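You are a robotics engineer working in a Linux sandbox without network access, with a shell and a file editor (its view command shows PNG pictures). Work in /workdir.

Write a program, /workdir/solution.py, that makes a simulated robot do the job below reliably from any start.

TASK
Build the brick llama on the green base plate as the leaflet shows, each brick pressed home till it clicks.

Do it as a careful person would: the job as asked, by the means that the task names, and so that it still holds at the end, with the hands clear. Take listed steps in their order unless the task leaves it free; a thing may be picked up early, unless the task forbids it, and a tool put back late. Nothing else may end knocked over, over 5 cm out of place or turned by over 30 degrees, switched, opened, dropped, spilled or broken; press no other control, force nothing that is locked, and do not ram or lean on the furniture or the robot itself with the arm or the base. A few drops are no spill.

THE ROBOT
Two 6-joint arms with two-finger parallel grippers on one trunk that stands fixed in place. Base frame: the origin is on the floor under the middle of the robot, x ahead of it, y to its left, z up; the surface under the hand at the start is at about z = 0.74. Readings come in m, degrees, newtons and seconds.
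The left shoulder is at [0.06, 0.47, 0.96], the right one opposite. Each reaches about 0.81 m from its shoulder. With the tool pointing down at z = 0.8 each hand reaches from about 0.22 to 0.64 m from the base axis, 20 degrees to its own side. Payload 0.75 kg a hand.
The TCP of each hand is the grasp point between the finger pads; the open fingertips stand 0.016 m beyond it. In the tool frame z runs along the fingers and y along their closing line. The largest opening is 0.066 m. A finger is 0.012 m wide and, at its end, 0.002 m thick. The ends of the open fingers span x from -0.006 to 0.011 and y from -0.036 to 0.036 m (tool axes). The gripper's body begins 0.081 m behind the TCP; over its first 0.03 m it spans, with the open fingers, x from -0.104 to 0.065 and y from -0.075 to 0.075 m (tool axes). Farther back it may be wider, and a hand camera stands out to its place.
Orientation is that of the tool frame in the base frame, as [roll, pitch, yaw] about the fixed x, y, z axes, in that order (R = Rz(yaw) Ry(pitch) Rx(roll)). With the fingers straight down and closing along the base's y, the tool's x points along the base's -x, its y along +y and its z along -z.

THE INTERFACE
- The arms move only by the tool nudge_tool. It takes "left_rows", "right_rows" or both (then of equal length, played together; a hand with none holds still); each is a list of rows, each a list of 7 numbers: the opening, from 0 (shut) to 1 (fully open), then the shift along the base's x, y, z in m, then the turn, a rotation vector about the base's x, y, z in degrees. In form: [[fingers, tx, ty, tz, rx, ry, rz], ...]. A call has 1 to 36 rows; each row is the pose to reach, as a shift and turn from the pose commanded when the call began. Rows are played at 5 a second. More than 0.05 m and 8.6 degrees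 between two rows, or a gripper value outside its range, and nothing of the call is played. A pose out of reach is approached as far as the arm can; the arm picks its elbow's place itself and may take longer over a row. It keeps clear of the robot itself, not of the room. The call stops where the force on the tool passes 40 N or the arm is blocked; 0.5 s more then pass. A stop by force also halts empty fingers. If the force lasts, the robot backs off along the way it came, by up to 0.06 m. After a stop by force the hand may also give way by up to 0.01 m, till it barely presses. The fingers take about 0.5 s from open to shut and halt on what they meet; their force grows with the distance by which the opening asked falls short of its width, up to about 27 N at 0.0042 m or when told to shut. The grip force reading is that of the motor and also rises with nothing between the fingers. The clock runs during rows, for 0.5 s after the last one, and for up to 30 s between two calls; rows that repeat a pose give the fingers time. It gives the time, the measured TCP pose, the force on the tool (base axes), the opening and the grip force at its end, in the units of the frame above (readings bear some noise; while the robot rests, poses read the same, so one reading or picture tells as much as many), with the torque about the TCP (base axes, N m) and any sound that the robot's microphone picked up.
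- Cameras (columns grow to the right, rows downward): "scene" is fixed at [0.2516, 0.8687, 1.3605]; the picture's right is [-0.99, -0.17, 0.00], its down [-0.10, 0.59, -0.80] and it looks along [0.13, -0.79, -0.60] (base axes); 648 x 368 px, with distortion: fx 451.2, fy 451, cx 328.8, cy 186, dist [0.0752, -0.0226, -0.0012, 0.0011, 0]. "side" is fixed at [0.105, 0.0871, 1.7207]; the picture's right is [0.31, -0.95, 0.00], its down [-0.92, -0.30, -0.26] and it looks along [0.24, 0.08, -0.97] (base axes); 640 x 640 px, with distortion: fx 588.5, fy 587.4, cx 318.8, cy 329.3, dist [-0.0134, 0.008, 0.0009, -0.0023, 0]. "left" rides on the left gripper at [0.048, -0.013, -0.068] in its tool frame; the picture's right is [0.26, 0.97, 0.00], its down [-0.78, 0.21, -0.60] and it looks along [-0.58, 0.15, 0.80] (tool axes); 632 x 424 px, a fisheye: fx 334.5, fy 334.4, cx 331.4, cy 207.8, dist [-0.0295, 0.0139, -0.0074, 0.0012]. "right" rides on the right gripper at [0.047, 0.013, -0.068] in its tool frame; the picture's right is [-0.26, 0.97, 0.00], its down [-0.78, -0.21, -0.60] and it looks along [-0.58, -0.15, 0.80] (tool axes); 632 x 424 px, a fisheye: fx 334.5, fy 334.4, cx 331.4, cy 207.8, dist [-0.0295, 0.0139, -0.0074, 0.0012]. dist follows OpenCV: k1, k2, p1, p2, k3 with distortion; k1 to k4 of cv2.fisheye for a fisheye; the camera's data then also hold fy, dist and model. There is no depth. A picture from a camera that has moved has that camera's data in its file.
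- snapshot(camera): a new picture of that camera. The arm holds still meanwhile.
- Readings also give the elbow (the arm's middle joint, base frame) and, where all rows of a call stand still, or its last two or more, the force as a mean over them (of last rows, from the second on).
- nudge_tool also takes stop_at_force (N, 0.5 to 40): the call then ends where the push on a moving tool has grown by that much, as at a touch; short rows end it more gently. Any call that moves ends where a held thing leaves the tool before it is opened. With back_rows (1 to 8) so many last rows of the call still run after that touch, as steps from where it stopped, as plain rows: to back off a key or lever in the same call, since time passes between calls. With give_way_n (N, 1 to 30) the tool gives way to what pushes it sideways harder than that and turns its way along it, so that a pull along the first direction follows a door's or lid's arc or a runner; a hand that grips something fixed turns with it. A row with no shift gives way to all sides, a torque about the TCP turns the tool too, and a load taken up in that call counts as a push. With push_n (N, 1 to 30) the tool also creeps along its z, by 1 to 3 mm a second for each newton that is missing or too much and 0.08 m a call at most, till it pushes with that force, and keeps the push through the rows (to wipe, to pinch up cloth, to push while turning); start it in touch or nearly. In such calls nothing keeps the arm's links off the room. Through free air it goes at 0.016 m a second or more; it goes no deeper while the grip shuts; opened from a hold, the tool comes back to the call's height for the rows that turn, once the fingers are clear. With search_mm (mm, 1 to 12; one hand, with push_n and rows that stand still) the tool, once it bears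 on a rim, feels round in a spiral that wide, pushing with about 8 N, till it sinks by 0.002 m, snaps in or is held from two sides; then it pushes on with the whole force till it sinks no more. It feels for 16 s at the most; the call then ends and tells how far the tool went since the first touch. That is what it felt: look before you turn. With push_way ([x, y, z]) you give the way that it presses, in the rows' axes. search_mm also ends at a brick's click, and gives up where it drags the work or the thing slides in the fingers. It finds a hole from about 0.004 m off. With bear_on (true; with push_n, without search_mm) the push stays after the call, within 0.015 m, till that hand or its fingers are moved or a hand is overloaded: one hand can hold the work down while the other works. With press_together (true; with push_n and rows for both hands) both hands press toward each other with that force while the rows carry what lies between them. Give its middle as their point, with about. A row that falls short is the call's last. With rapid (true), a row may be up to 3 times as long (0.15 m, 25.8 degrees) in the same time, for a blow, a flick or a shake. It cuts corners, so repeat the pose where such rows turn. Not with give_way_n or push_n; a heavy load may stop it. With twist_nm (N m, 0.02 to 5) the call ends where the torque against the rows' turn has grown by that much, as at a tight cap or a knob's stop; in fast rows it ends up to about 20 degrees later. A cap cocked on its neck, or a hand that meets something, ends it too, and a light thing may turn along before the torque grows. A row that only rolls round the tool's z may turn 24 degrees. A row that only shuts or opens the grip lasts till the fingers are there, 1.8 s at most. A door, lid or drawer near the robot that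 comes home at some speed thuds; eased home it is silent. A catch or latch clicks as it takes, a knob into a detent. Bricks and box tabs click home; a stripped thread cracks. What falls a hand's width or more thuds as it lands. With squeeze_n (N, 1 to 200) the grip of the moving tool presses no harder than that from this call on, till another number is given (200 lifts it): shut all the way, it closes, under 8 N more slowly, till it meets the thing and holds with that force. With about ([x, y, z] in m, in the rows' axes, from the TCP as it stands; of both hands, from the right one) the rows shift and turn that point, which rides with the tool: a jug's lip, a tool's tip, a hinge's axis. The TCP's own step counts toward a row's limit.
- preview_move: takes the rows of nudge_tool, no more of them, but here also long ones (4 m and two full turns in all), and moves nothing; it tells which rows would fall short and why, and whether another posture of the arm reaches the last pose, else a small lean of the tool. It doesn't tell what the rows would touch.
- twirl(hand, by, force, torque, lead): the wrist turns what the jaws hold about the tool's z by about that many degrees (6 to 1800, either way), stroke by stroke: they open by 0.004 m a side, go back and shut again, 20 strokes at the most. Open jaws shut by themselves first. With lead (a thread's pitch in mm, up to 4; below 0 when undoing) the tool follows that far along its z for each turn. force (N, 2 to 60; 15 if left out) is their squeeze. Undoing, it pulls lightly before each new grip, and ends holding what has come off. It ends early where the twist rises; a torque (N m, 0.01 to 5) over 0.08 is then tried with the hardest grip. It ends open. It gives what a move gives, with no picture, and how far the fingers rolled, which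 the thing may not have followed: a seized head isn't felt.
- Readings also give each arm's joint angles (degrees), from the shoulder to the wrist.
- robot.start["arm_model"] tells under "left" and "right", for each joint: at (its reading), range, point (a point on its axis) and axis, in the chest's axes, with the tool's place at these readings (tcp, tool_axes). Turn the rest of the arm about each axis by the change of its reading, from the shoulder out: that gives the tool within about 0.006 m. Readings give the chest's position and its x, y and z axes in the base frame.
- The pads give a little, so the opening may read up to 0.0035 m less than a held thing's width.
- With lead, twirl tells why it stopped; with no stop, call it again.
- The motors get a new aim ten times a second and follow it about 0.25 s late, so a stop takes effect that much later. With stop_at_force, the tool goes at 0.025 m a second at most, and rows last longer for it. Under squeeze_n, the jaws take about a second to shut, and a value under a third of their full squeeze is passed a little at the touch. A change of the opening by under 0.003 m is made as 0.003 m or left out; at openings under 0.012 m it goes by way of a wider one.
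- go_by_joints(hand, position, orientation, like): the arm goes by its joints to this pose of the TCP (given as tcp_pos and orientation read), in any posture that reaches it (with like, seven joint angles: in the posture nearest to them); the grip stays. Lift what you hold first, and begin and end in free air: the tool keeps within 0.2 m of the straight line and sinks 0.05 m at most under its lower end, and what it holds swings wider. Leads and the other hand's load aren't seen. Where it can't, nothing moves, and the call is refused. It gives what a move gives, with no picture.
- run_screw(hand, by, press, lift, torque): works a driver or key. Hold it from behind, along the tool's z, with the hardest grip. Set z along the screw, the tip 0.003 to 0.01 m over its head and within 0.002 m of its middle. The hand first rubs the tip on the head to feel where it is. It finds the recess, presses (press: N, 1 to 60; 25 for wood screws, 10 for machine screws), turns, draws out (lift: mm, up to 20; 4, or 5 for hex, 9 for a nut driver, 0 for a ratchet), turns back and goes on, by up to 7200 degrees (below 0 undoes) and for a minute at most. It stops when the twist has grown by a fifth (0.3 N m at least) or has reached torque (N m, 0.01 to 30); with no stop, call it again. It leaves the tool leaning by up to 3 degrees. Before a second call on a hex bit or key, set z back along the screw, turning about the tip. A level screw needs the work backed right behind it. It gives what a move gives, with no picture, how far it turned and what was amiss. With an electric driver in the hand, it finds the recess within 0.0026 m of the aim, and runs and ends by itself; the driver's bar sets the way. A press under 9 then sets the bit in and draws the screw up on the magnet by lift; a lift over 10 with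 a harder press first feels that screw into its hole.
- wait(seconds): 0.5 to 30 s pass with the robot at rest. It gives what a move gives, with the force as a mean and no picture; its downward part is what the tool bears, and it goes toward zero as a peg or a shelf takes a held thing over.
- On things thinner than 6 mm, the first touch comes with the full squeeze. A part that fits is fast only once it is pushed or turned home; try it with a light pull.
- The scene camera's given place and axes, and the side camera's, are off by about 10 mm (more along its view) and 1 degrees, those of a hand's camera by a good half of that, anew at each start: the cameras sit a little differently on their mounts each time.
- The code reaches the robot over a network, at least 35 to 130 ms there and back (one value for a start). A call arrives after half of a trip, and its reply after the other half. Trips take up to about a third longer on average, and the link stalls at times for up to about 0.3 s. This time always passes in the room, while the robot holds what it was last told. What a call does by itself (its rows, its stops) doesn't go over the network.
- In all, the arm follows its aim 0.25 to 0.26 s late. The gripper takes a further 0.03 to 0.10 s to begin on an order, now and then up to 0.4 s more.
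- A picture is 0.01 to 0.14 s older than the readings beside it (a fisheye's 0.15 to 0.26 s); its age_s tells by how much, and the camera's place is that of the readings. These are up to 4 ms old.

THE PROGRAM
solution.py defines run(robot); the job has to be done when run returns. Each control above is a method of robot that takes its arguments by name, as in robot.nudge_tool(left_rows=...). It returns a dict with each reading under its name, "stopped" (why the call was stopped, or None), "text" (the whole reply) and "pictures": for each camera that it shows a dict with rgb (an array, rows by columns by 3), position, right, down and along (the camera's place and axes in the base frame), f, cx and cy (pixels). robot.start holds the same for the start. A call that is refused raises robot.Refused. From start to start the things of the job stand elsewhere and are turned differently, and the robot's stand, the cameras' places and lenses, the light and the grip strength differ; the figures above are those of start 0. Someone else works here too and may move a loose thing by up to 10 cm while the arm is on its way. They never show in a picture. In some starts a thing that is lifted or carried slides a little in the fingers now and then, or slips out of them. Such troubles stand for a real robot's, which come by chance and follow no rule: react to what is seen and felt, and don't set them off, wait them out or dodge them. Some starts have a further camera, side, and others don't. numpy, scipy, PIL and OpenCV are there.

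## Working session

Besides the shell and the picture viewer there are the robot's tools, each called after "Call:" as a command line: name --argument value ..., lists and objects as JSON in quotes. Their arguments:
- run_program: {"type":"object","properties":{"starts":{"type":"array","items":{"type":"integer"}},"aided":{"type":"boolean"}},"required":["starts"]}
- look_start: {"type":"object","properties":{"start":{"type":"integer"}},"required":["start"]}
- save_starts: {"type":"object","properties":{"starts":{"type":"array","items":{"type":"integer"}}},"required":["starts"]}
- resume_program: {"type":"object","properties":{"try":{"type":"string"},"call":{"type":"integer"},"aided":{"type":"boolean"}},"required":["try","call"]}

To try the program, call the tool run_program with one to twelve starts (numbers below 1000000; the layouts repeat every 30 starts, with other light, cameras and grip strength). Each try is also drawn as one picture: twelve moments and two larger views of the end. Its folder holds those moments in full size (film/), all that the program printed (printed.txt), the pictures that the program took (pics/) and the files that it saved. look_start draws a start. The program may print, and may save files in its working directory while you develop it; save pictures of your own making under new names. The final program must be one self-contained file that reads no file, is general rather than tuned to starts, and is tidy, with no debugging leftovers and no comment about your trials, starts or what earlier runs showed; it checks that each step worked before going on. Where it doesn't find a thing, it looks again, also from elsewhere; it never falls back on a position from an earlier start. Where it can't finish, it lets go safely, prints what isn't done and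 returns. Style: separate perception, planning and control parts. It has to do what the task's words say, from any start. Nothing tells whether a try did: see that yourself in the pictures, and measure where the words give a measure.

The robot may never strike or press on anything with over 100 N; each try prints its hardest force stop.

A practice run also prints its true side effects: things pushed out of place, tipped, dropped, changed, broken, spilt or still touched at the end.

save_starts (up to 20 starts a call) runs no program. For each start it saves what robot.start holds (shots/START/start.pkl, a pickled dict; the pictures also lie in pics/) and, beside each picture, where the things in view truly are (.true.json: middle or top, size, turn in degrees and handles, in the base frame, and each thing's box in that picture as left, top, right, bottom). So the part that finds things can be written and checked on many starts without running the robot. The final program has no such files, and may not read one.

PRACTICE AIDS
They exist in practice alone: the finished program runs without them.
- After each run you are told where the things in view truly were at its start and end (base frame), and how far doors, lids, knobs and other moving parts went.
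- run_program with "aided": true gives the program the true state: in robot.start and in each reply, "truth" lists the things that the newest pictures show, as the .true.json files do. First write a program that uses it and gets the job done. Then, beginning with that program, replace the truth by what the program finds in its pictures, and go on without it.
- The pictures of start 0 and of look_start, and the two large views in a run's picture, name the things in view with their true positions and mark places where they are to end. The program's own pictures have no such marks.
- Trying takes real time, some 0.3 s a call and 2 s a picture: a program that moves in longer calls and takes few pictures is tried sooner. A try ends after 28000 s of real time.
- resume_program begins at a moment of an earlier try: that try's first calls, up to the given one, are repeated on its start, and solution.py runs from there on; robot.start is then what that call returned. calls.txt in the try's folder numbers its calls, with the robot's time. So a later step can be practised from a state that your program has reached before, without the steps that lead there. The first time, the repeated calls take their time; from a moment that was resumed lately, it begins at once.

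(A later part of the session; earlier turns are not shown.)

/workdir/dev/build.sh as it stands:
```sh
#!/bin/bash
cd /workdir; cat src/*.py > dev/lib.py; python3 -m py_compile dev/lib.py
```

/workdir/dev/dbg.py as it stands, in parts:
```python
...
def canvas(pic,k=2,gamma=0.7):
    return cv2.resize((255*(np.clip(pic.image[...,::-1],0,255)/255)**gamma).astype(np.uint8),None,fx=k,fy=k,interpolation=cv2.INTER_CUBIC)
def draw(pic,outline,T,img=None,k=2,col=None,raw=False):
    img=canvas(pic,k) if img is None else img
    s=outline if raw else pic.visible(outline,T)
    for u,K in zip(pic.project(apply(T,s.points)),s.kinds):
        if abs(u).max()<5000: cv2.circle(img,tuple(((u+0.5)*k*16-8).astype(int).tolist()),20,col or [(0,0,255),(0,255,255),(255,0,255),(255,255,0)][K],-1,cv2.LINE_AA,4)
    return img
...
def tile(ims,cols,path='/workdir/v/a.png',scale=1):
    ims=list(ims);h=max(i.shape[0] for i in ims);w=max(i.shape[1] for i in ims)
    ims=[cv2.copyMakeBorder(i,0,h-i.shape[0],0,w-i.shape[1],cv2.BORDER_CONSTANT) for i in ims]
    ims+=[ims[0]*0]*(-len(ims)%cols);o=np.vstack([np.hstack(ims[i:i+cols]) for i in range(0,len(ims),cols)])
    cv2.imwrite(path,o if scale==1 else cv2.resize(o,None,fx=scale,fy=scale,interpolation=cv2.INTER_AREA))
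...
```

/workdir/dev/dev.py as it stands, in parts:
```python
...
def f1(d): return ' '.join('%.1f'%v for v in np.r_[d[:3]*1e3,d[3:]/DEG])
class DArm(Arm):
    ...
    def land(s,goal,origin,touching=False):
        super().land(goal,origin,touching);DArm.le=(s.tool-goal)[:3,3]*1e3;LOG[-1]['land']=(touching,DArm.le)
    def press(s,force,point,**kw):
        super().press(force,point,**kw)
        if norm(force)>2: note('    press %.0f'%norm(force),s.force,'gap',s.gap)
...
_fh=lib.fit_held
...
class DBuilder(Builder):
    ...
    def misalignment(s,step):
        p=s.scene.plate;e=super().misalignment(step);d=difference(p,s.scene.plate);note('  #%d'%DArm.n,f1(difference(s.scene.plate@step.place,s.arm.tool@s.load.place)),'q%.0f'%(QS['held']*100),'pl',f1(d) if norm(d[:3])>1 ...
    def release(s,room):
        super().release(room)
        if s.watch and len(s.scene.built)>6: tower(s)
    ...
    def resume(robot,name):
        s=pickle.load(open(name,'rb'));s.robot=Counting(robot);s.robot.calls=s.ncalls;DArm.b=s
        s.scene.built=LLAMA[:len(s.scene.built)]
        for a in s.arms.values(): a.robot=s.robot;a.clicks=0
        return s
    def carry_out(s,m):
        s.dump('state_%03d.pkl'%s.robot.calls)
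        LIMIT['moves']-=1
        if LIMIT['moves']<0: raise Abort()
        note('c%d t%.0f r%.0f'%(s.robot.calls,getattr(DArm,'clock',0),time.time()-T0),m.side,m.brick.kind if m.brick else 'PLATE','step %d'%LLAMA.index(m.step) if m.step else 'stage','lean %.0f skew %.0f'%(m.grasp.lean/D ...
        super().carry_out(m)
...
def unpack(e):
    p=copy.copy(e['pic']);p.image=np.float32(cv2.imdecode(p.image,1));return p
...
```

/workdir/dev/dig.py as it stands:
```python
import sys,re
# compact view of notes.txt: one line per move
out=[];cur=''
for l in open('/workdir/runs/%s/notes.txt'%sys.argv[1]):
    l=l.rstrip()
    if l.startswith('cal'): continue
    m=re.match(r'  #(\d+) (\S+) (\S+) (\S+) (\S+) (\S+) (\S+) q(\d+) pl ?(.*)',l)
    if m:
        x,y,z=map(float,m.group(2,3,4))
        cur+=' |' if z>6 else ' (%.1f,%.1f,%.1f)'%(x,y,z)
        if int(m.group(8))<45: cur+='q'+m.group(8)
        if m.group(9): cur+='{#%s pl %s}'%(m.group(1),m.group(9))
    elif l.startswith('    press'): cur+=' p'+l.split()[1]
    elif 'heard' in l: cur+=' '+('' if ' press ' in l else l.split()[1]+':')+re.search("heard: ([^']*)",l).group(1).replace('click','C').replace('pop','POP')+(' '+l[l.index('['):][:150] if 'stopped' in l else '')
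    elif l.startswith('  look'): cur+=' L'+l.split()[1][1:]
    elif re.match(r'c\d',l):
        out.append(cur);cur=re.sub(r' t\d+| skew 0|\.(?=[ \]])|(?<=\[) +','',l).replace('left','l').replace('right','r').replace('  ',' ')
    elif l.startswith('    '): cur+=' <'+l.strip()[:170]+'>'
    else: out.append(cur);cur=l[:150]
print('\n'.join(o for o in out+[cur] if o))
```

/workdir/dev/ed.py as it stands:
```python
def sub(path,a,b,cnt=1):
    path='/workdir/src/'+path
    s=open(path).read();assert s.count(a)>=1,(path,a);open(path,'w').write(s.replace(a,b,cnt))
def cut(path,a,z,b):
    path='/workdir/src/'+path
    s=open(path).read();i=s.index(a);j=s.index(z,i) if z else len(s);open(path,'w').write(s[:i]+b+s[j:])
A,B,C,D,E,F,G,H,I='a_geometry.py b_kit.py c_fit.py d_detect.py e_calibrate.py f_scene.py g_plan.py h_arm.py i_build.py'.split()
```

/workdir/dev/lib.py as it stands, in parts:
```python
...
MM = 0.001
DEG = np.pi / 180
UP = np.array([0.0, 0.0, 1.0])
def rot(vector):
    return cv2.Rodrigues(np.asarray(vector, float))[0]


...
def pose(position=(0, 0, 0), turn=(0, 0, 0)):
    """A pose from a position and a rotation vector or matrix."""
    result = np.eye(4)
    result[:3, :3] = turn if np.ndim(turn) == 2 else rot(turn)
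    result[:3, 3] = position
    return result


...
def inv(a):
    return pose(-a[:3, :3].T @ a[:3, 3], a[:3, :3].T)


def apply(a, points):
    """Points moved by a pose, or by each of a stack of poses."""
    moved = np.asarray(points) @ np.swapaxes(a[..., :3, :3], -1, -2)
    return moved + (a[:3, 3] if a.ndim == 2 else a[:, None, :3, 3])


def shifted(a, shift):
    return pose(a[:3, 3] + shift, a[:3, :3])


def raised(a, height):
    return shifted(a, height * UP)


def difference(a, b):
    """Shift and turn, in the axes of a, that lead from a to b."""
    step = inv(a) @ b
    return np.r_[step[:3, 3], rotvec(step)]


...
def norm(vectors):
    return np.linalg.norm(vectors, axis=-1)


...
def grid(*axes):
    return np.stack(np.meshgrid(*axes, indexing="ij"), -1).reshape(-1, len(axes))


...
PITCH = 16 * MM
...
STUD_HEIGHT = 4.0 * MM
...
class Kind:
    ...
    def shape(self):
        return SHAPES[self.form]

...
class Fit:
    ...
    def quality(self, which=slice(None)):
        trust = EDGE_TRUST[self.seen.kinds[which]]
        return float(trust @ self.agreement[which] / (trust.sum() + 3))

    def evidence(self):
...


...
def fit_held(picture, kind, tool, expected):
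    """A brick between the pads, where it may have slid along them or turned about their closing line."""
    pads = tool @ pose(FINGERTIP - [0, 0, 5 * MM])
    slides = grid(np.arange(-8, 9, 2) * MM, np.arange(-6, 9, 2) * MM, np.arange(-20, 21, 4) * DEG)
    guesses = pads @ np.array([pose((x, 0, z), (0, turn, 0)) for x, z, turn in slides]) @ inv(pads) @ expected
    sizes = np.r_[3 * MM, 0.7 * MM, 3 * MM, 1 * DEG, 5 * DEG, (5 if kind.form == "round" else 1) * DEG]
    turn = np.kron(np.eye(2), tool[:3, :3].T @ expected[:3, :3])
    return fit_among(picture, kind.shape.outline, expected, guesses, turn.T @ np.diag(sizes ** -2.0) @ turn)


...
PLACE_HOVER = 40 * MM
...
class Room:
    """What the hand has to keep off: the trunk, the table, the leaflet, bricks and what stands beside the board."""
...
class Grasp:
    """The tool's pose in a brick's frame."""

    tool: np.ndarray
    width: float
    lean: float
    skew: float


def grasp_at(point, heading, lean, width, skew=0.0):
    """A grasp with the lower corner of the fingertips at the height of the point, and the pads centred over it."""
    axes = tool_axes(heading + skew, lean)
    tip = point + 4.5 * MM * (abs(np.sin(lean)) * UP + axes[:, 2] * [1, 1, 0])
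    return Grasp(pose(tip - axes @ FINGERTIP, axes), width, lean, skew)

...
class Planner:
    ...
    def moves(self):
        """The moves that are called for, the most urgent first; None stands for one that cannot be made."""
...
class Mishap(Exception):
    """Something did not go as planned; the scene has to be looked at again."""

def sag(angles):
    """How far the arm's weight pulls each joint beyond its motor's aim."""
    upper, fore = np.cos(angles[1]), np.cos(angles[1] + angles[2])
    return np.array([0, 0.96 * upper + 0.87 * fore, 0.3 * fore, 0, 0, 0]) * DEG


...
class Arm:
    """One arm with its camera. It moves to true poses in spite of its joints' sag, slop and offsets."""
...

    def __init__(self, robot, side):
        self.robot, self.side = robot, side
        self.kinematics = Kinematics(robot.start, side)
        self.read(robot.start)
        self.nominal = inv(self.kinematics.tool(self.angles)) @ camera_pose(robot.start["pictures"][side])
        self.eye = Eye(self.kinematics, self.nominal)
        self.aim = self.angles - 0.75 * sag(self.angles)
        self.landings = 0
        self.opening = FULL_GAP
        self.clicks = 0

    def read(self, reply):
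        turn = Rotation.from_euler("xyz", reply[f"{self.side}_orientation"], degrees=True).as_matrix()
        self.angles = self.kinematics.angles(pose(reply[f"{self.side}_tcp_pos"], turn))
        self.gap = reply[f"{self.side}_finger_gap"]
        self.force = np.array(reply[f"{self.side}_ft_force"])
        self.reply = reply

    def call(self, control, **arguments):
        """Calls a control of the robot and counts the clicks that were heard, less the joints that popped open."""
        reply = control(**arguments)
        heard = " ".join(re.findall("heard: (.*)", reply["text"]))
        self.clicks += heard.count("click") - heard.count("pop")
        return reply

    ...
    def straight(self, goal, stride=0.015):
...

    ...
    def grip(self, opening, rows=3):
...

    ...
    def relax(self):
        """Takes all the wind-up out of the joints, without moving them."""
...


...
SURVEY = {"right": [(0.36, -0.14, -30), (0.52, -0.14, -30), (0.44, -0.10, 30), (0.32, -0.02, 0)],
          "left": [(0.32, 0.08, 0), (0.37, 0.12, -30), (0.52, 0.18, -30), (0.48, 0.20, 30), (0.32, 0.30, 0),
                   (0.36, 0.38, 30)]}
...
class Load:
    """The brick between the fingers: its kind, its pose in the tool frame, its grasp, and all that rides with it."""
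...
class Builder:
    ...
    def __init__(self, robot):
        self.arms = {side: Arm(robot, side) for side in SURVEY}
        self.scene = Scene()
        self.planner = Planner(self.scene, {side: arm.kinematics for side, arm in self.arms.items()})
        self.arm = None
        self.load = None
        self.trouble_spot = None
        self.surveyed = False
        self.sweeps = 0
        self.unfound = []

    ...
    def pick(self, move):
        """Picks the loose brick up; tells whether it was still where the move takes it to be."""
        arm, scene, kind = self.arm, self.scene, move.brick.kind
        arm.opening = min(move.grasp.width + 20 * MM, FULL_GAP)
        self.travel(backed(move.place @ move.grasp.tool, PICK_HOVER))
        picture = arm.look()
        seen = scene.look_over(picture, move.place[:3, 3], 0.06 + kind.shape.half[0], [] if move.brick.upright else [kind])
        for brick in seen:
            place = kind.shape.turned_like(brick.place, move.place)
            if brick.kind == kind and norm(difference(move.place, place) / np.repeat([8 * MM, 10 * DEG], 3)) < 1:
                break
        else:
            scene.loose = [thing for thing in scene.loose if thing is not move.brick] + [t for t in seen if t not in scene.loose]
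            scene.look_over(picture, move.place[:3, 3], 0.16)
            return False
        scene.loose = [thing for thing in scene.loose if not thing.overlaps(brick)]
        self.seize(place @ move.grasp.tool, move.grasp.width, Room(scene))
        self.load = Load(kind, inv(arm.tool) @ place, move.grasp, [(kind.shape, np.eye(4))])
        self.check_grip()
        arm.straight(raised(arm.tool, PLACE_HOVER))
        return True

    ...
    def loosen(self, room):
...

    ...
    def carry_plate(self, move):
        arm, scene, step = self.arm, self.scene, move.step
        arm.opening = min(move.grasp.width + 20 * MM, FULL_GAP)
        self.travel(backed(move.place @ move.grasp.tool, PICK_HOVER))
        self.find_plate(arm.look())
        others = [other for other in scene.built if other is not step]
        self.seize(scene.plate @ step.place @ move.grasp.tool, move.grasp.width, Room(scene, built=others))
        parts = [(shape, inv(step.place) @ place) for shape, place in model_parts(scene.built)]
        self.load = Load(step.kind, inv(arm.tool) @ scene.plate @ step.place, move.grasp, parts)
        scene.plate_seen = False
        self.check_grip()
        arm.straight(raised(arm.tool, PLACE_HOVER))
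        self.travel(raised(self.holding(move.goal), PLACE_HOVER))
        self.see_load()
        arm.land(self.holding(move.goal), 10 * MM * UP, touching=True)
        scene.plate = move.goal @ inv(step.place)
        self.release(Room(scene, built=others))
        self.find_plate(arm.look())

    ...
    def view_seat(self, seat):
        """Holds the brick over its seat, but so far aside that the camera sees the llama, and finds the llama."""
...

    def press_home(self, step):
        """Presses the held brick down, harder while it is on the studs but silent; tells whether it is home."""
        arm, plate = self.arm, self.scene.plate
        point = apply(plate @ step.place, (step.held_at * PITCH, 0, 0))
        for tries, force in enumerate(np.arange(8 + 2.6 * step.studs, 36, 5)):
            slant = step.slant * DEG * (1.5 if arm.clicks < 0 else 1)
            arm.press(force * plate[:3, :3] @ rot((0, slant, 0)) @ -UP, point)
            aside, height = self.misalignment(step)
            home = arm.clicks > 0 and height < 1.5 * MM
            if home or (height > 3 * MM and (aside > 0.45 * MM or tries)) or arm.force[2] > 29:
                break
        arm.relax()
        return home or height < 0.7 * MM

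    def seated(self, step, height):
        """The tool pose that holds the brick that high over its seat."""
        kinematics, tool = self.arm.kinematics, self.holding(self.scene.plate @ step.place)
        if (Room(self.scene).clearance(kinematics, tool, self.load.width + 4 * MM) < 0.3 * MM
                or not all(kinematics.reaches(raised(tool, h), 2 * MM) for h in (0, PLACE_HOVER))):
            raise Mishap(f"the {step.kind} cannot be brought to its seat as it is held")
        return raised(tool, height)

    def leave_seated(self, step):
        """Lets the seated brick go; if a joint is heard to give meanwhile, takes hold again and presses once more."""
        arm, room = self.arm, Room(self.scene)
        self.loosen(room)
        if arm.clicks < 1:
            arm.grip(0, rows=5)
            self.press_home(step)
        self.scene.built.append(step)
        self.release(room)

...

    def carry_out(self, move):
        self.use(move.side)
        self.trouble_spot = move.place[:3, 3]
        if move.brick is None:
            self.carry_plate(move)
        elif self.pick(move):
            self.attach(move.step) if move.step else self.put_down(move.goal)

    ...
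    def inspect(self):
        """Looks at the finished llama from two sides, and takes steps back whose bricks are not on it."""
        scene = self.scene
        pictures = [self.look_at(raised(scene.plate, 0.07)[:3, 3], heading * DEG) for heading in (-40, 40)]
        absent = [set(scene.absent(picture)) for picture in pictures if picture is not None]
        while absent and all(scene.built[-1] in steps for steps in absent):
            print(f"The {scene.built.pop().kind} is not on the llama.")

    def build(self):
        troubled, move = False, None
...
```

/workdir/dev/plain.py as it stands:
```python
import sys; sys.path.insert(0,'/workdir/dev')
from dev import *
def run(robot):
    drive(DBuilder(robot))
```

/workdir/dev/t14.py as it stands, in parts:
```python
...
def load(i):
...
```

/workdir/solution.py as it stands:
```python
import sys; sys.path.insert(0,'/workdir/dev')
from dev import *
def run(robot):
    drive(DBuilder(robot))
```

View /workdir/v/a.png

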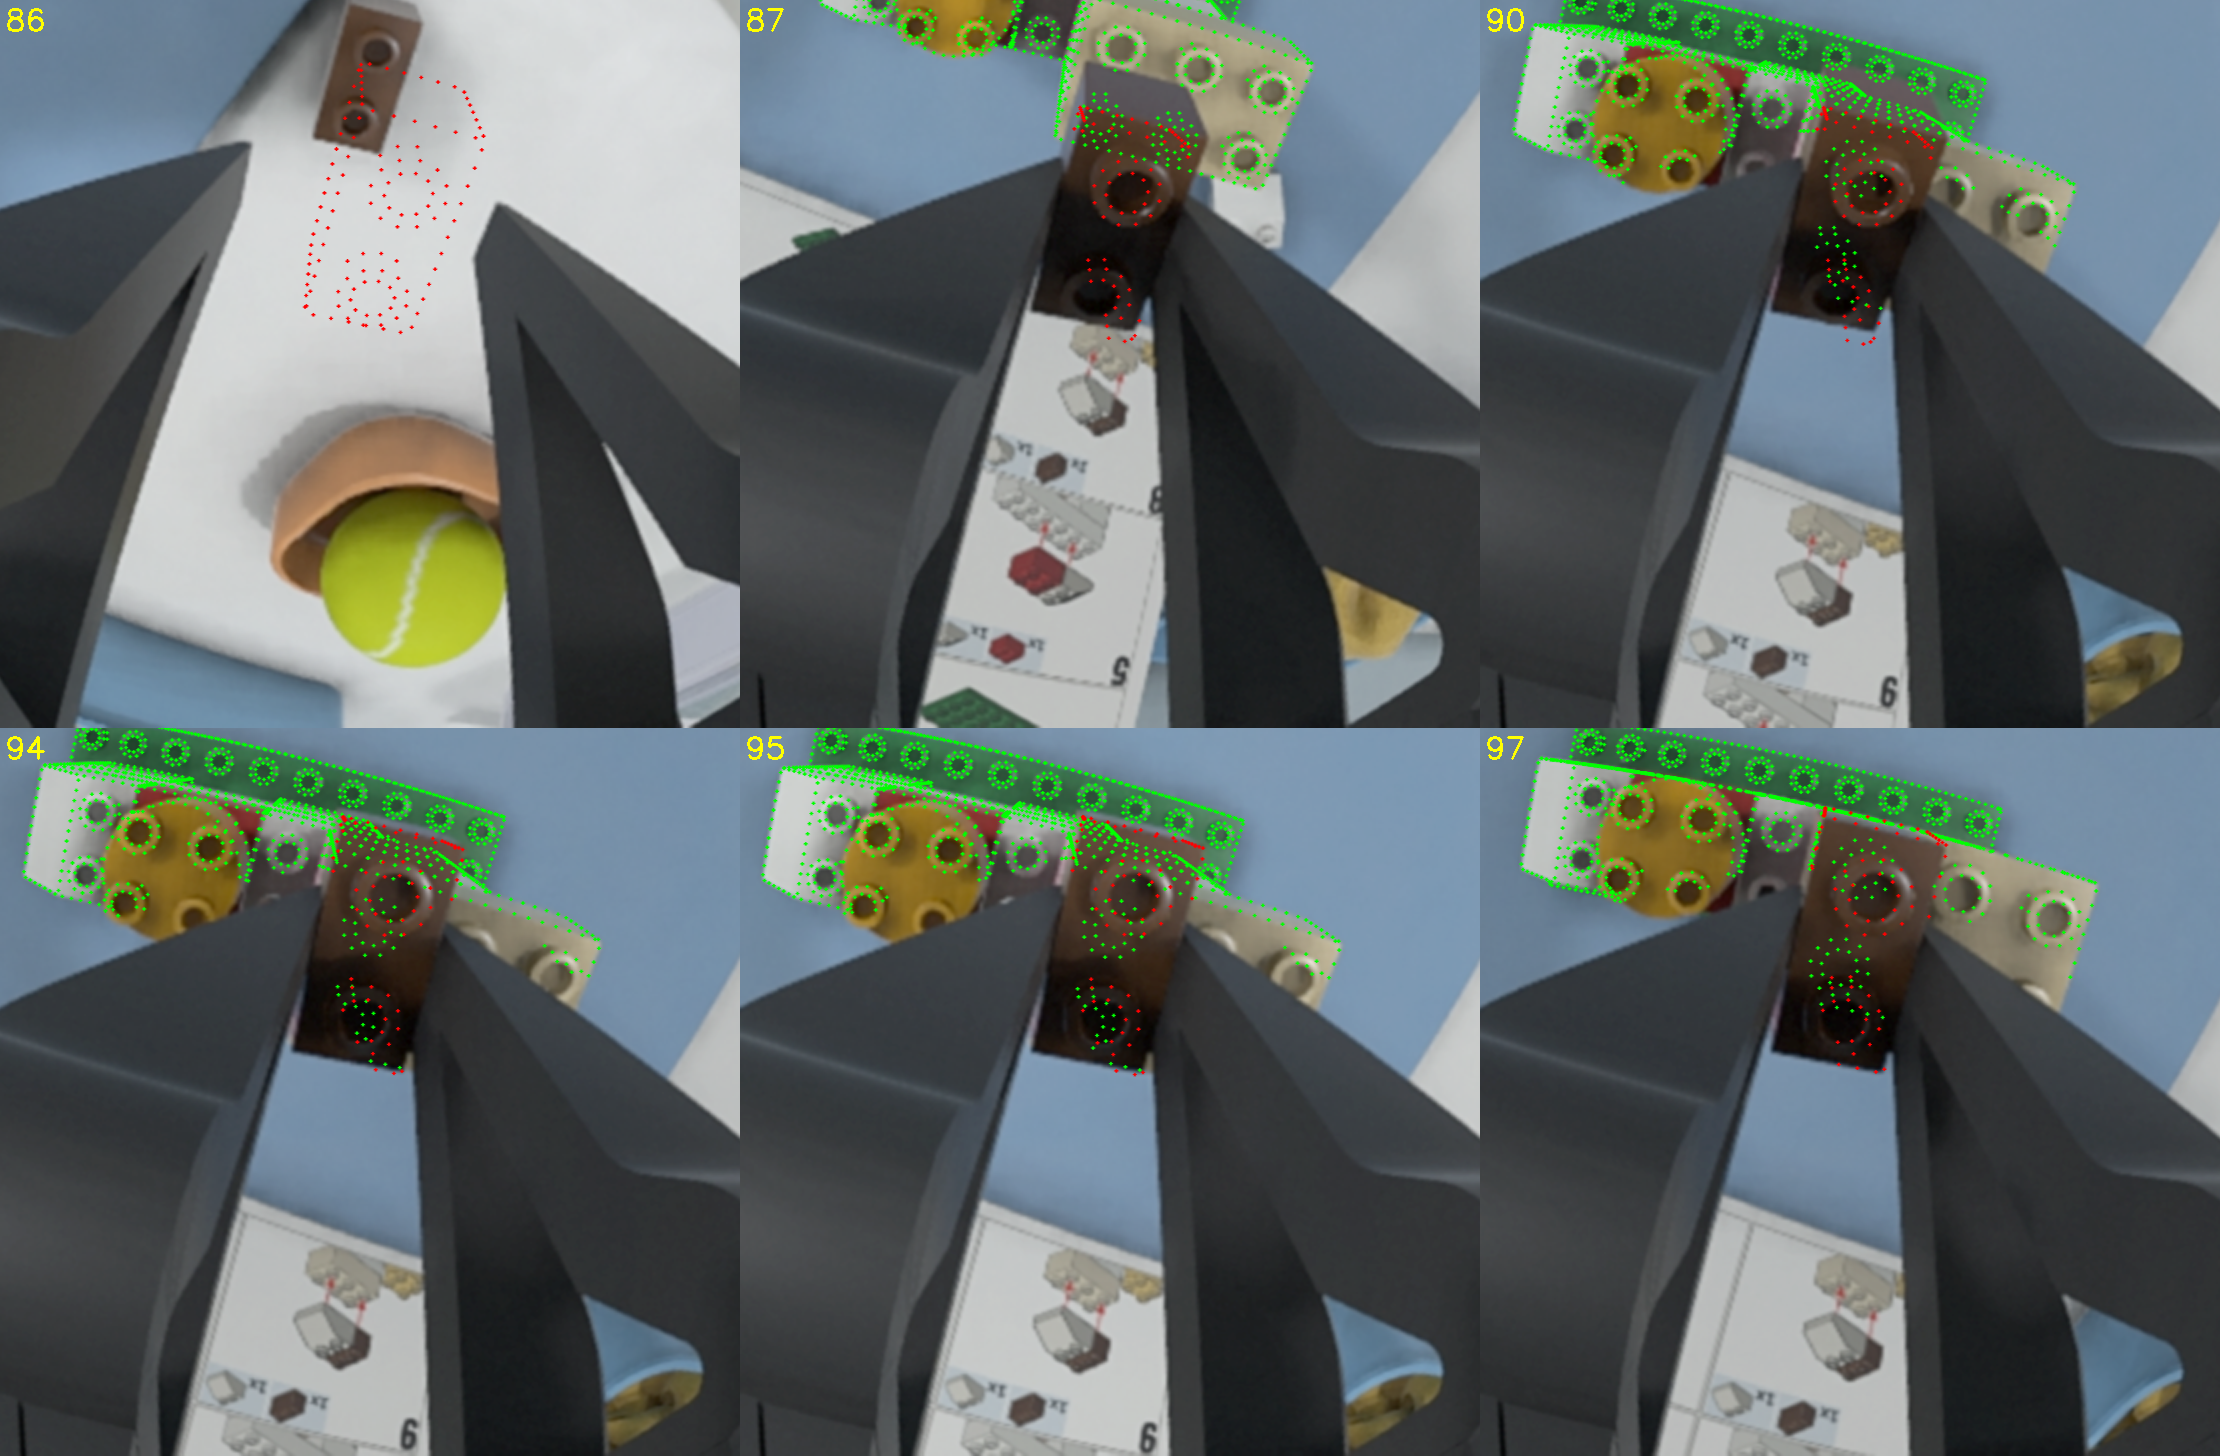

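```bash
cd /workdir && cat dev/dbg.py | head -30; cat > dev/t41.py <<'EOF'
from dev import *
def pics(run):
    return {e['n']:e for e in pickle.load(open('/workdir/runs/%s/log.pkl'%run,'rb')) if e['kind']=='pic'}
if __name__=='__main__':
  ims=[]
  for run,n in (('033_start38',87),('033_start41',51)):
    P=pics(run);e=P[n];p=unpack(e);kind,pl=e['state'][2];exp=e['tool']@pl
    of=lib.fit_outline
    def spy(views,guess,prior,*a):
        f=of(views,guess,prior,*a);print(f1(difference(exp,guess)),'->',f1(difference(exp,f.place)),'q%.2f e%.1f n%d'%(f.quality(),f.evidence(),len(f.seen.points)))
        img=canvas(p,2);draw(p,kind.shape.outline,f.place,img,2,(0,0,255));ims.append(img[120:600,440:920]);return f
    lib.fit_outline=spy
    _fh(p,kind,e['tool'],exp) if 0 else dev._fh(p,kind,e['tool'],exp) if 0 else None
    import dev;dev._fh(p,kind,e['tool'],exp);lib.fit_outline=of
  tile(ims,3,scale=0.8)
EOF
cd dev && python3 t41.py
```

```text
import sys,pickle; sys.path.insert(0,'/workdir/dev')
from lib import *
np.set_printoptions(suppress=True,linewidth=200,precision=2)
def canvas(pic,k=2,gamma=0.7):
    return cv2.resize((255*(np.clip(pic.image[...,::-1],0,255)/255)**gamma).astype(np.uint8),None,fx=k,fy=k,interpolation=cv2.INTER_CUBIC)
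def draw(pic,outline,T,img=None,k=2,col=None,raw=False):
    img=canvas(pic,k) if img is None else img
    s=outline if raw else pic.visible(outline,T)
    for u,K in zip(pic.project(apply(T,s.points)),s.kinds):
        if abs(u).max()<5000: cv2.circle(img,tuple(((u+0.5)*k*16-8).astype(int).tolist()),20,col or [(0,0,255),(0,255,255),(255,0,255),(255,255,0)][K],-1,cv2.LINE_AA,4)
    return img
def shade_blockers(pic,img,k=2):
    uv=grid(np.arange(0,pic.size[0],4.),np.arange(0,pic.size[1],4.));P=pic.eye[:3,3]+pic.rays(uv)*0.3
    for u in uv[~pic.shows(P)]: cv2.circle(img,(int(u[0]*k),int(u[1]*k)),1,(0,200,0),-1)
    return img
def tile(ims,cols,path='/workdir/v/a.png',scale=1):
    ims=list(ims);h=max(i.shape[0] for i in ims);w=max(i.shape[1] for i in ims)
    ims=[cv2.copyMakeBorder(i,0,h-i.shape[0],0,w-i.shape[1],cv2.BORDER_CONSTANT) for i in ims]
    ims+=[ims[0]*0]*(-len(ims)%cols);o=np.vstack([np.hstack(ims[i:i+cols]) for i in range(0,len(ims),cols)])
    cv2.imwrite(path,o if scale==1 else cv2.resize(o,None,fx=scale,fy=scale,interpolation=cv2.INTER_AREA))
def tpose(t): return flat_pose(*t['centre'][:2],t['foot_top_z'][0],np.radians(t['yaw']))
def fmt(d): return ' '.join('%6.2f'%v for v in np.r_[d[:3]*1e3,d[3:]/DEG])
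def extra(rep): return [l for l in rep['text'].split('\n') if l and not l.startswith(('clock','left_','right_','chest','left joints','right joints','stops so far'))]
0.0 0.0 0.0 0.0 0.0 0.0 -> -0.4 0.5 -0.3 -0.4 -0.5 -0.1 q0.26 e-2.3 n86
-9.9 -0.0 -5.6 -0.0 16.0 -0.0 -> -10.1 -0.1 -4.3 -0.3 16.5 0.0 q0.30 e1.1 n76
-11.9 -0.0 -7.6 -0.0 16.0 -0.0 -> -11.5 0.3 -8.3 -0.3 14.3 0.1 q0.38 e6.4 n72
0.0 0.0 0.0 0.0 0.0 0.0 -> 0.0 -0.1 -0.2 0.3 -0.4 0.5 q0.13 e-30.7 n227
6.1 0.1 -7.9 0.0 -8.0 -0.0 -> 6.3 0.1 -9.2 -0.1 -7.4 -0.4 q0.19 e-19.6 n222
1.0 0.0 -3.9 -0.0 4.0 0.0 -> -0.0 -0.0 -1.9 -0.1 3.9 0.4 q0.19 e-20.1 n234
```

View /workdir/v/a.png

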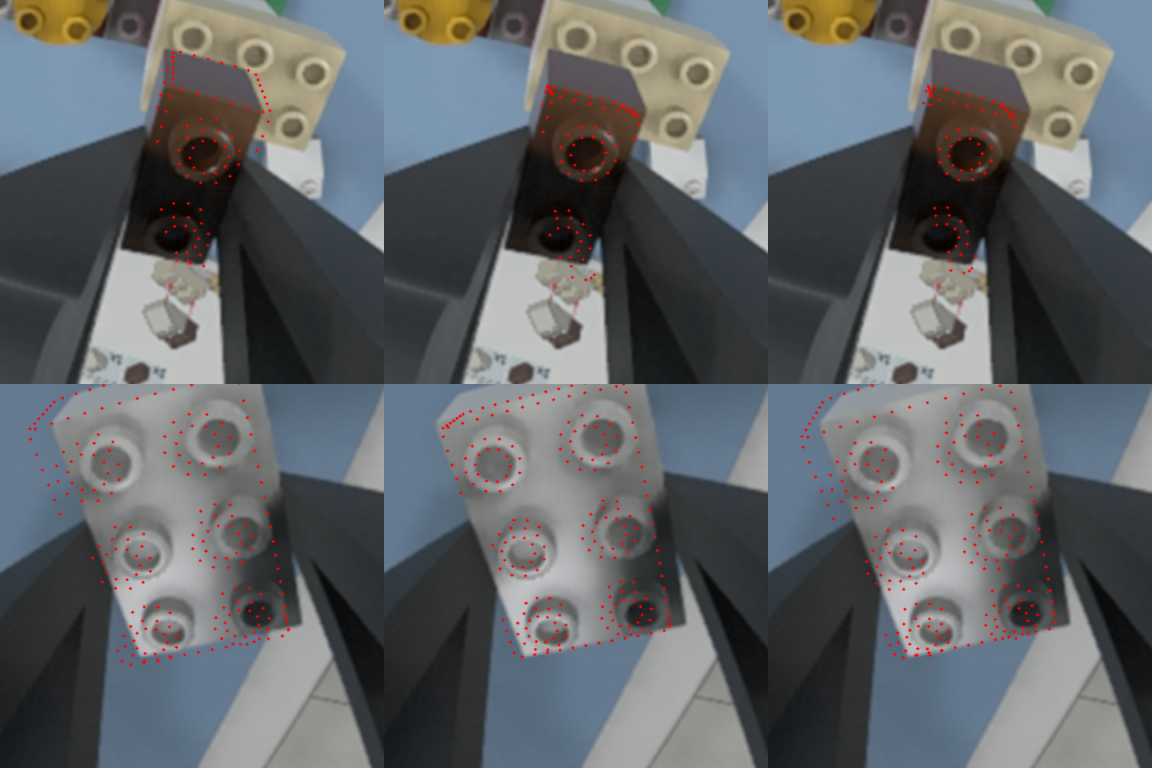

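```bash
cd /workdir && cat > /tmp/e2.py <<'EOF'
import sys; sys.path.insert(0,'/workdir/dev')
from ed import *
sub(H,'''def sag(angles):''','''class Ear:
    """Counts the clicks that the robot hears, and by them and the pops how many of the bricks are fast."""

    def __init__(self):
        self.clicks = self.fast = 0

    def listen(self, reply):
        heard = " ".join(re.findall("heard: (.*)", reply["text"]))
        self.clicks += heard.count("click")
        self.fast += heard.count("click") - heard.count("pop")


def sag(angles):''')
sub(H,'''    def __init__(self, robot, side):
        self.robot, self.side = robot, side
''','''    def __init__(self, robot, side, ear):
        self.robot, self.side, self.ear = robot, side, ear
''')
sub(H,'''        self.clicks = 0

    def read''','''
    def read''')
cut(H,'        """Calls a control of the robot and counts','        return reply','''        reply = control(**arguments)
        self.ear.listen(reply)
''')
sub(I,'''        self.arms = {side: Arm(robot, side) for side in SURVEY}
''','''        self.ear = Ear()
        self.arms = {side: Arm(robot, side, self.ear) for side in SURVEY}
''')
cut(I,'    def press_home(self, step):','    def seated(self, step, height):','''    def all_fast(self, step):
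        """Whether the step's brick and all before it have clicked, and none has popped open since."""
        return self.ear.fast >= len({*self.scene.built, step})

    def press_home(self, step):
        """Presses the held brick down, harder while it is on the studs but silent; tells whether it has sunk."""
        arm, plate = self.arm, self.scene.plate
        point = apply(plate @ step.place, (step.held_at * PITCH, 0, 0))
        for tries, force in enumerate(np.arange(8 + 2.6 * step.studs, 36, 5)):
            slant = step.slant * DEG * (1.5 if self.ear.fast < len(self.scene.built) else 1)
            arm.press(force * plate[:3, :3] @ rot((0, slant, 0)) @ -UP, point)
            aside, height = self.misalignment(step)
            sunk = height < 1.5 * MM and aside < 2 * MM
            astray = height > 3 * MM and (aside > 0.45 * MM or tries > 0 and step.studs < 8)
            if (sunk and self.all_fast(step)) or astray or arm.force[2] > 29:
                break
        arm.relax()
        return sunk

    def make_fast(self, step):
        """Presses till all joints have clicked and stay shut when the fingers open; tells whether the brick is on."""
        for _ in range(3):
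            if (step not in self.scene.built or not self.all_fast(step)) and not self.press_home(step):
                return False
            self.loosen(Room(self.scene, built=[other for other in self.scene.built if other is not step]))
            if self.all_fast(step):
                return True
            self.arm.grip(0, rows=5)
        return self.ear.clicks > 0

''')
cut(I,'    def leave_seated(self, step):','    def carry_out(self, move):','''    def set_on(self, step):
        """Sets the held brick on its studs, again and again till it sits true, and presses it home."""
        arm, scene = self.arm, self.scene
        beside = [other for other in scene.built if other.layer == step.layer and abs(other.middle - step.middle) < 2.6]
        away = sum(np.sign(step.middle - other.middle) for other in beside) * 1.5 * MM * scene.plate[:3, 0]
        bias = np.zeros(3)
        for attempt in range(15):
            if attempt % 5 == 0:
                self.view_seat(scene.plate @ step.place)
                arm.straight(shifted(self.seated(step, 30 * MM), 2 * away))
                arm.land(shifted(self.seated(step, 9 * MM), 1.5 * away), 9 * MM * UP + away)
                self.misalignment(step)
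            goal = self.seated(step, 2.5 * MM)
            arm.land(shifted(goal, -bias), 9 * MM * UP + away, touching=True)
            bias += 0.4 * (arm.tool - goal)[:3, 3] * [1, 1, 0]
            aside, height = self.misalignment(step)
            if height > STUD_HEIGHT + 0.7 * MM:
                bias += 0.5 * MM * UP
            if (aside < 1 * MM or height < 2.5 * MM) and self.make_fast(step):
                return
            if attempt % 5 == 4:
                arm.straight(raised(arm.tool, PLACE_HOVER))
        raise Mishap(f"the {step.kind} does not click")

    def attach(self, step):
        """Adds the held brick to the llama."""
        scene, ear = self.scene, self.ear
        self.trouble_spot = (scene.plate @ step.place)[:3, 3]
        ear.clicks, ear.fast = 0, min(ear.fast, len(scene.built))
        try:
            self.set_on(step)
        except Mishap:
            if not self.all_fast(step):
                raise
        room = Room(scene)
        scene.built.append(step)
        self.release(room)

''')
sub(I,'''        scene.plate = move.goal @ inv(step.place)
        self.release''','''        scene.plate = move.goal @ inv(step.place)
        self.make_fast(step)
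        self.release''')
sub(I,'''            print(f"The {scene.built.pop().kind} is not on the llama.")
''','''            print(f"The {scene.built.pop().kind} is not on the llama.")
            self.ear.fast = len(scene.built)
''')
sub(I,'''        self.load = Load(kind, inv(arm.tool) @ place, move.grasp, [(kind.shape, np.eye(4))])
''','''        self.load = Load(kind, move.grasp.held(arm.tool, place), move.grasp, [(kind.shape, np.eye(4))])
''')
sub(I,'''inv(arm.tool) @ scene.plate @ step.place, move.grasp, parts)''','''move.grasp.held(arm.tool, scene.plate @ step.place), move.grasp, parts)''')
sub(G,'''    skew: float

''','''    skew: float

    def held(self, tool, place):
        """The pose in the tool frame of a brick that lay at a place, once the pads have centred it between them."""
        miss = difference(tool, place @ self.tool) * [1, 0, 1, 0, 1, 0]
        return pose(miss[:3], miss[3:]) @ inv(self.tool)

''')
sub(D,'''    slides = grid(np.arange(-8, 9, 2) * MM, np.arange(-6, 9, 2) * MM, np.arange(-20, 21, 4) * DEG)
    guesses = pads @ np.array([pose((x, 0, z), (0, turn, 0)) for x, z, turn in slides]) @ inv(pads) @ expected
''','''    slides = grid(np.arange(-8, 9, 2) * MM, np.array([-1, 0, 1]) * MM, np.arange(-6, 9, 2) * MM,
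                  [0], np.arange(-20, 21, 4) * DEG, [0])
    guesses = pads @ np.array([pose(slide[:3], slide[3:]) for slide in slides]) @ inv(pads) @ expected
''')
EOF
python3 /tmp/e2.py && sed -i 's/a.robot=s.robot;a.clicks=0/a.robot=s.robot;a.ear=s.ear/; s/        s.scene.built=LLAMA\[:len(s.scene.built)\]/        s.scene.built=LLAMA[:len(s.scene.built)]\n        if not hasattr(s,"ear"): s.ear=Ear();s.ear.fast=len(s.scene.built)/' dev/dev.py && dev/build.sh && cat > dev/t42.py <<'EOF'
from t41 import *
import dev
# first held picture after each pick: refit with centred expectation
def centre(kind,pl):
    y=pl[:3,:3].T@[0,1,0];ax=np.argmax(abs(y));tgt=np.sign(y[ax])*pl[:3,ax]
    R=rot(np.cross(tgt,[0,1,0])) if kind.form!='round' else np.eye(3)
    o=pose(pl[:3,3],R@pl[:3,:3]);o[1,3]=0;return o
for run in sys.argv[1:]:
    P=pics(run);out=[]
    for n,e in P.items():
        ld=e['state'][2]
        if not ld or (n-1 in P and P[n-1]['state'][2]): continue
        p=unpack(e);t=time.time();exp=e['tool']@centre(*ld);f=dev._fh(p,ld[0],e['tool'],exp);dt=time.time()-t
        g=dev._fh(p,ld[0],e['tool'],e['tool']@ld[1]);d=difference(f.place,g.place)
        held=inv(e['tool'])@f.place
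        out.append('%d %s q%.2f y%.1f'%(n,ld[0].form,f.quality(),held[1,3]*1e3)+(' DIFF q%.2f %s'%(g.quality(),f1(d)) if norm(d[:3])>0.5*MM else '')+(' mv '+f1(difference(exp,f.place)) if norm(difference(exp,f.place)[:3])>2.5*MM else ''))
    print(run,'%.2fs'%dt,'; '.join(out))
EOF
cd dev; python3 t42.py 033_start38 033_start41 & python3 t42.py 033_start32 033_start46; wait
```

```text
033_start38 0.09s 6 slope q0.66 y-0.5; 8 2x2 q0.63 y-0.5; 14 2x2 q0.70 y0.4; 19 2x2 q0.72 y-0.3; 25 2x2 q0.73 y-0.5; 30 2x2 q0.76 y-0.5; 35 2x6 q0.75 y-0.5; 41 2x2 q0.75 y-0.6; 47 slope q0.65 y-0.3; 55 2x3 q0.70 y-0.3; 60 round q0.60 y-0.4; 65 2x2 q0.63 y-0.6 DIFF q0.16 5.3 2.2 3.4 3.0 -14.5 -18.2 mv -7.7 0.5 0.8 -0.2 1.4 -0.8; 68 2x2 q0.69 y-0.4; 73 2x2 q0.57 y-0.5 DIFF q0.36 -1.2 2.0 -0.6 1.0 4.4 10.2 mv 6.9 -0.5 1.8 -0.9 0.0 -0.3; 76 2x2 q0.70 y-0.4; 81 2x3 q0.72 y-0.5; 87 1x2 q0.74 y-0.5; 120 slope q0.65 y-0.5
033_start41 0.11s 2 slope q0.62 y0.5; 4 2x2 q0.60 y0.3; 9 2x2 q0.62 y0.3; 12 2x2 q0.64 y0.4; 17 2x2 q0.62 y0.5; 23 2x2 q0.63 y0.4; 30 2x6 q0.70 y0.3; 36 2x2 q0.63 y0.3; 45 slope q0.65 y0.4; 51 2x3 q0.68 y0.4 DIFF q0.37 1.2 -0.5 -1.4 -0.6 -1.0 0.1; 53 2x3 q0.62 y0.4 mv -1.4 0.4 -3.8 -0.1 5.2 0.1; 60 round q0.65 y0.3; 62 round q0.55 y0.4; 67 2x2 q0.64 y0.3 mv -0.3 -0.8 -5.1 0.8 -0.3 -0.1; 72 2x2 q0.57 y0.5; 74 2x2 q0.56 y0.3; 79 2x3 q0.69 y0.5; 81 2x3 q0.64 y0.4; 87 1x2 q0.61 y0.9 DIFF q0.58 -0.1 -0.3 0.5 -0.5 -0.4 -0.3; 93 slope q0.59 y0.4
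033_start32 0.11s 2 2x2 q0.70 y0.2; 8 2x2 q0.74 y-0.2; 11 2x2 q0.65 y-0.3; 16 2x2 q0.68 y-0.3; 19 2x2 q0.73 y0.2; 24 2x2 q0.72 y-0.2; 30 2x6 q0.76 y-0.4; 36 2x2 q0.70 y-0.1; 41 slope q0.60 y-0.2; 47 2x3 q0.71 y0.1; 49 2x3 q0.70 y-0.2; 54 round q0.64 y0.0; 59 2x2 q0.66 y-0.3; 66 2x2 q0.69 y-0.3; 71 2x3 q0.72 y-0.1; 76 1x2 q0.71 y-0.1; 81 slope q0.64 y-0.2
033_start46 0.09s 5 1x2 q0.73 y0.2; 7 2x2 q0.71 y0.1; 13 2x2 q0.58 y-0.0; 16 2x2 q0.67 y0.3; 22 2x2 q0.71 y0.1; 28 2x2 q0.67 y0.1; 33 2x6 q0.70 y0.3; 35 2x6 q0.68 y-0.0; 41 2x2 q0.70 y0.1; 46 slope q0.54 y-0.1; 51 2x3 q0.68 y-0.3; 53 2x3 q0.68 y0.1; 58 round q0.61 y0.1; 63 2x2 q0.64 y-0.1 DIFF q0.22 -12.9 -0.9 -0.7 -3.4 19.0 -21.2; 66 2x2 q0.66 y0.1; 71 2x2 q0.60 y-0.2; 73 2x2 q0.65 y-0.0; 79 2x3 q0.67 y-0.2; 81 2x3 q0.70 y0.1; 86 1x2 q0.67 y0.1; 91 slope q0.60 y-0.3; 93 slope q0.60 y0.1
```

```bash
cd /workdir && cat > dev/d.sh <<'EOF'
#!/bin/bash
# digest without the uneventful moves
for r in /workdir/runs/$1_start*; do r=$(basename $r); echo "== $r"; python3 /workdir/dev/dig.py $r | grep -vE '^c[0-9]+ r[0-9]+ . [a-z]+ [a-z0-9]+ (stage lean -?[0-9]+ [^|<]*head -?[0-9]+$|step [0-9]+ lean -?[0-9]+ [^|<]*\| (\([^)]*\) ){1,2}(p[0-9]+ \([^)]*\) )?C p[0-9]+ \([^)]*\)( L[0-9]+ L[0-9]+)?$)' | cut -c1-${2:-700}; done
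EOF
chmod +x dev/d.sh
cp dev/plain.py solution.py
```

```text
(no output)
```

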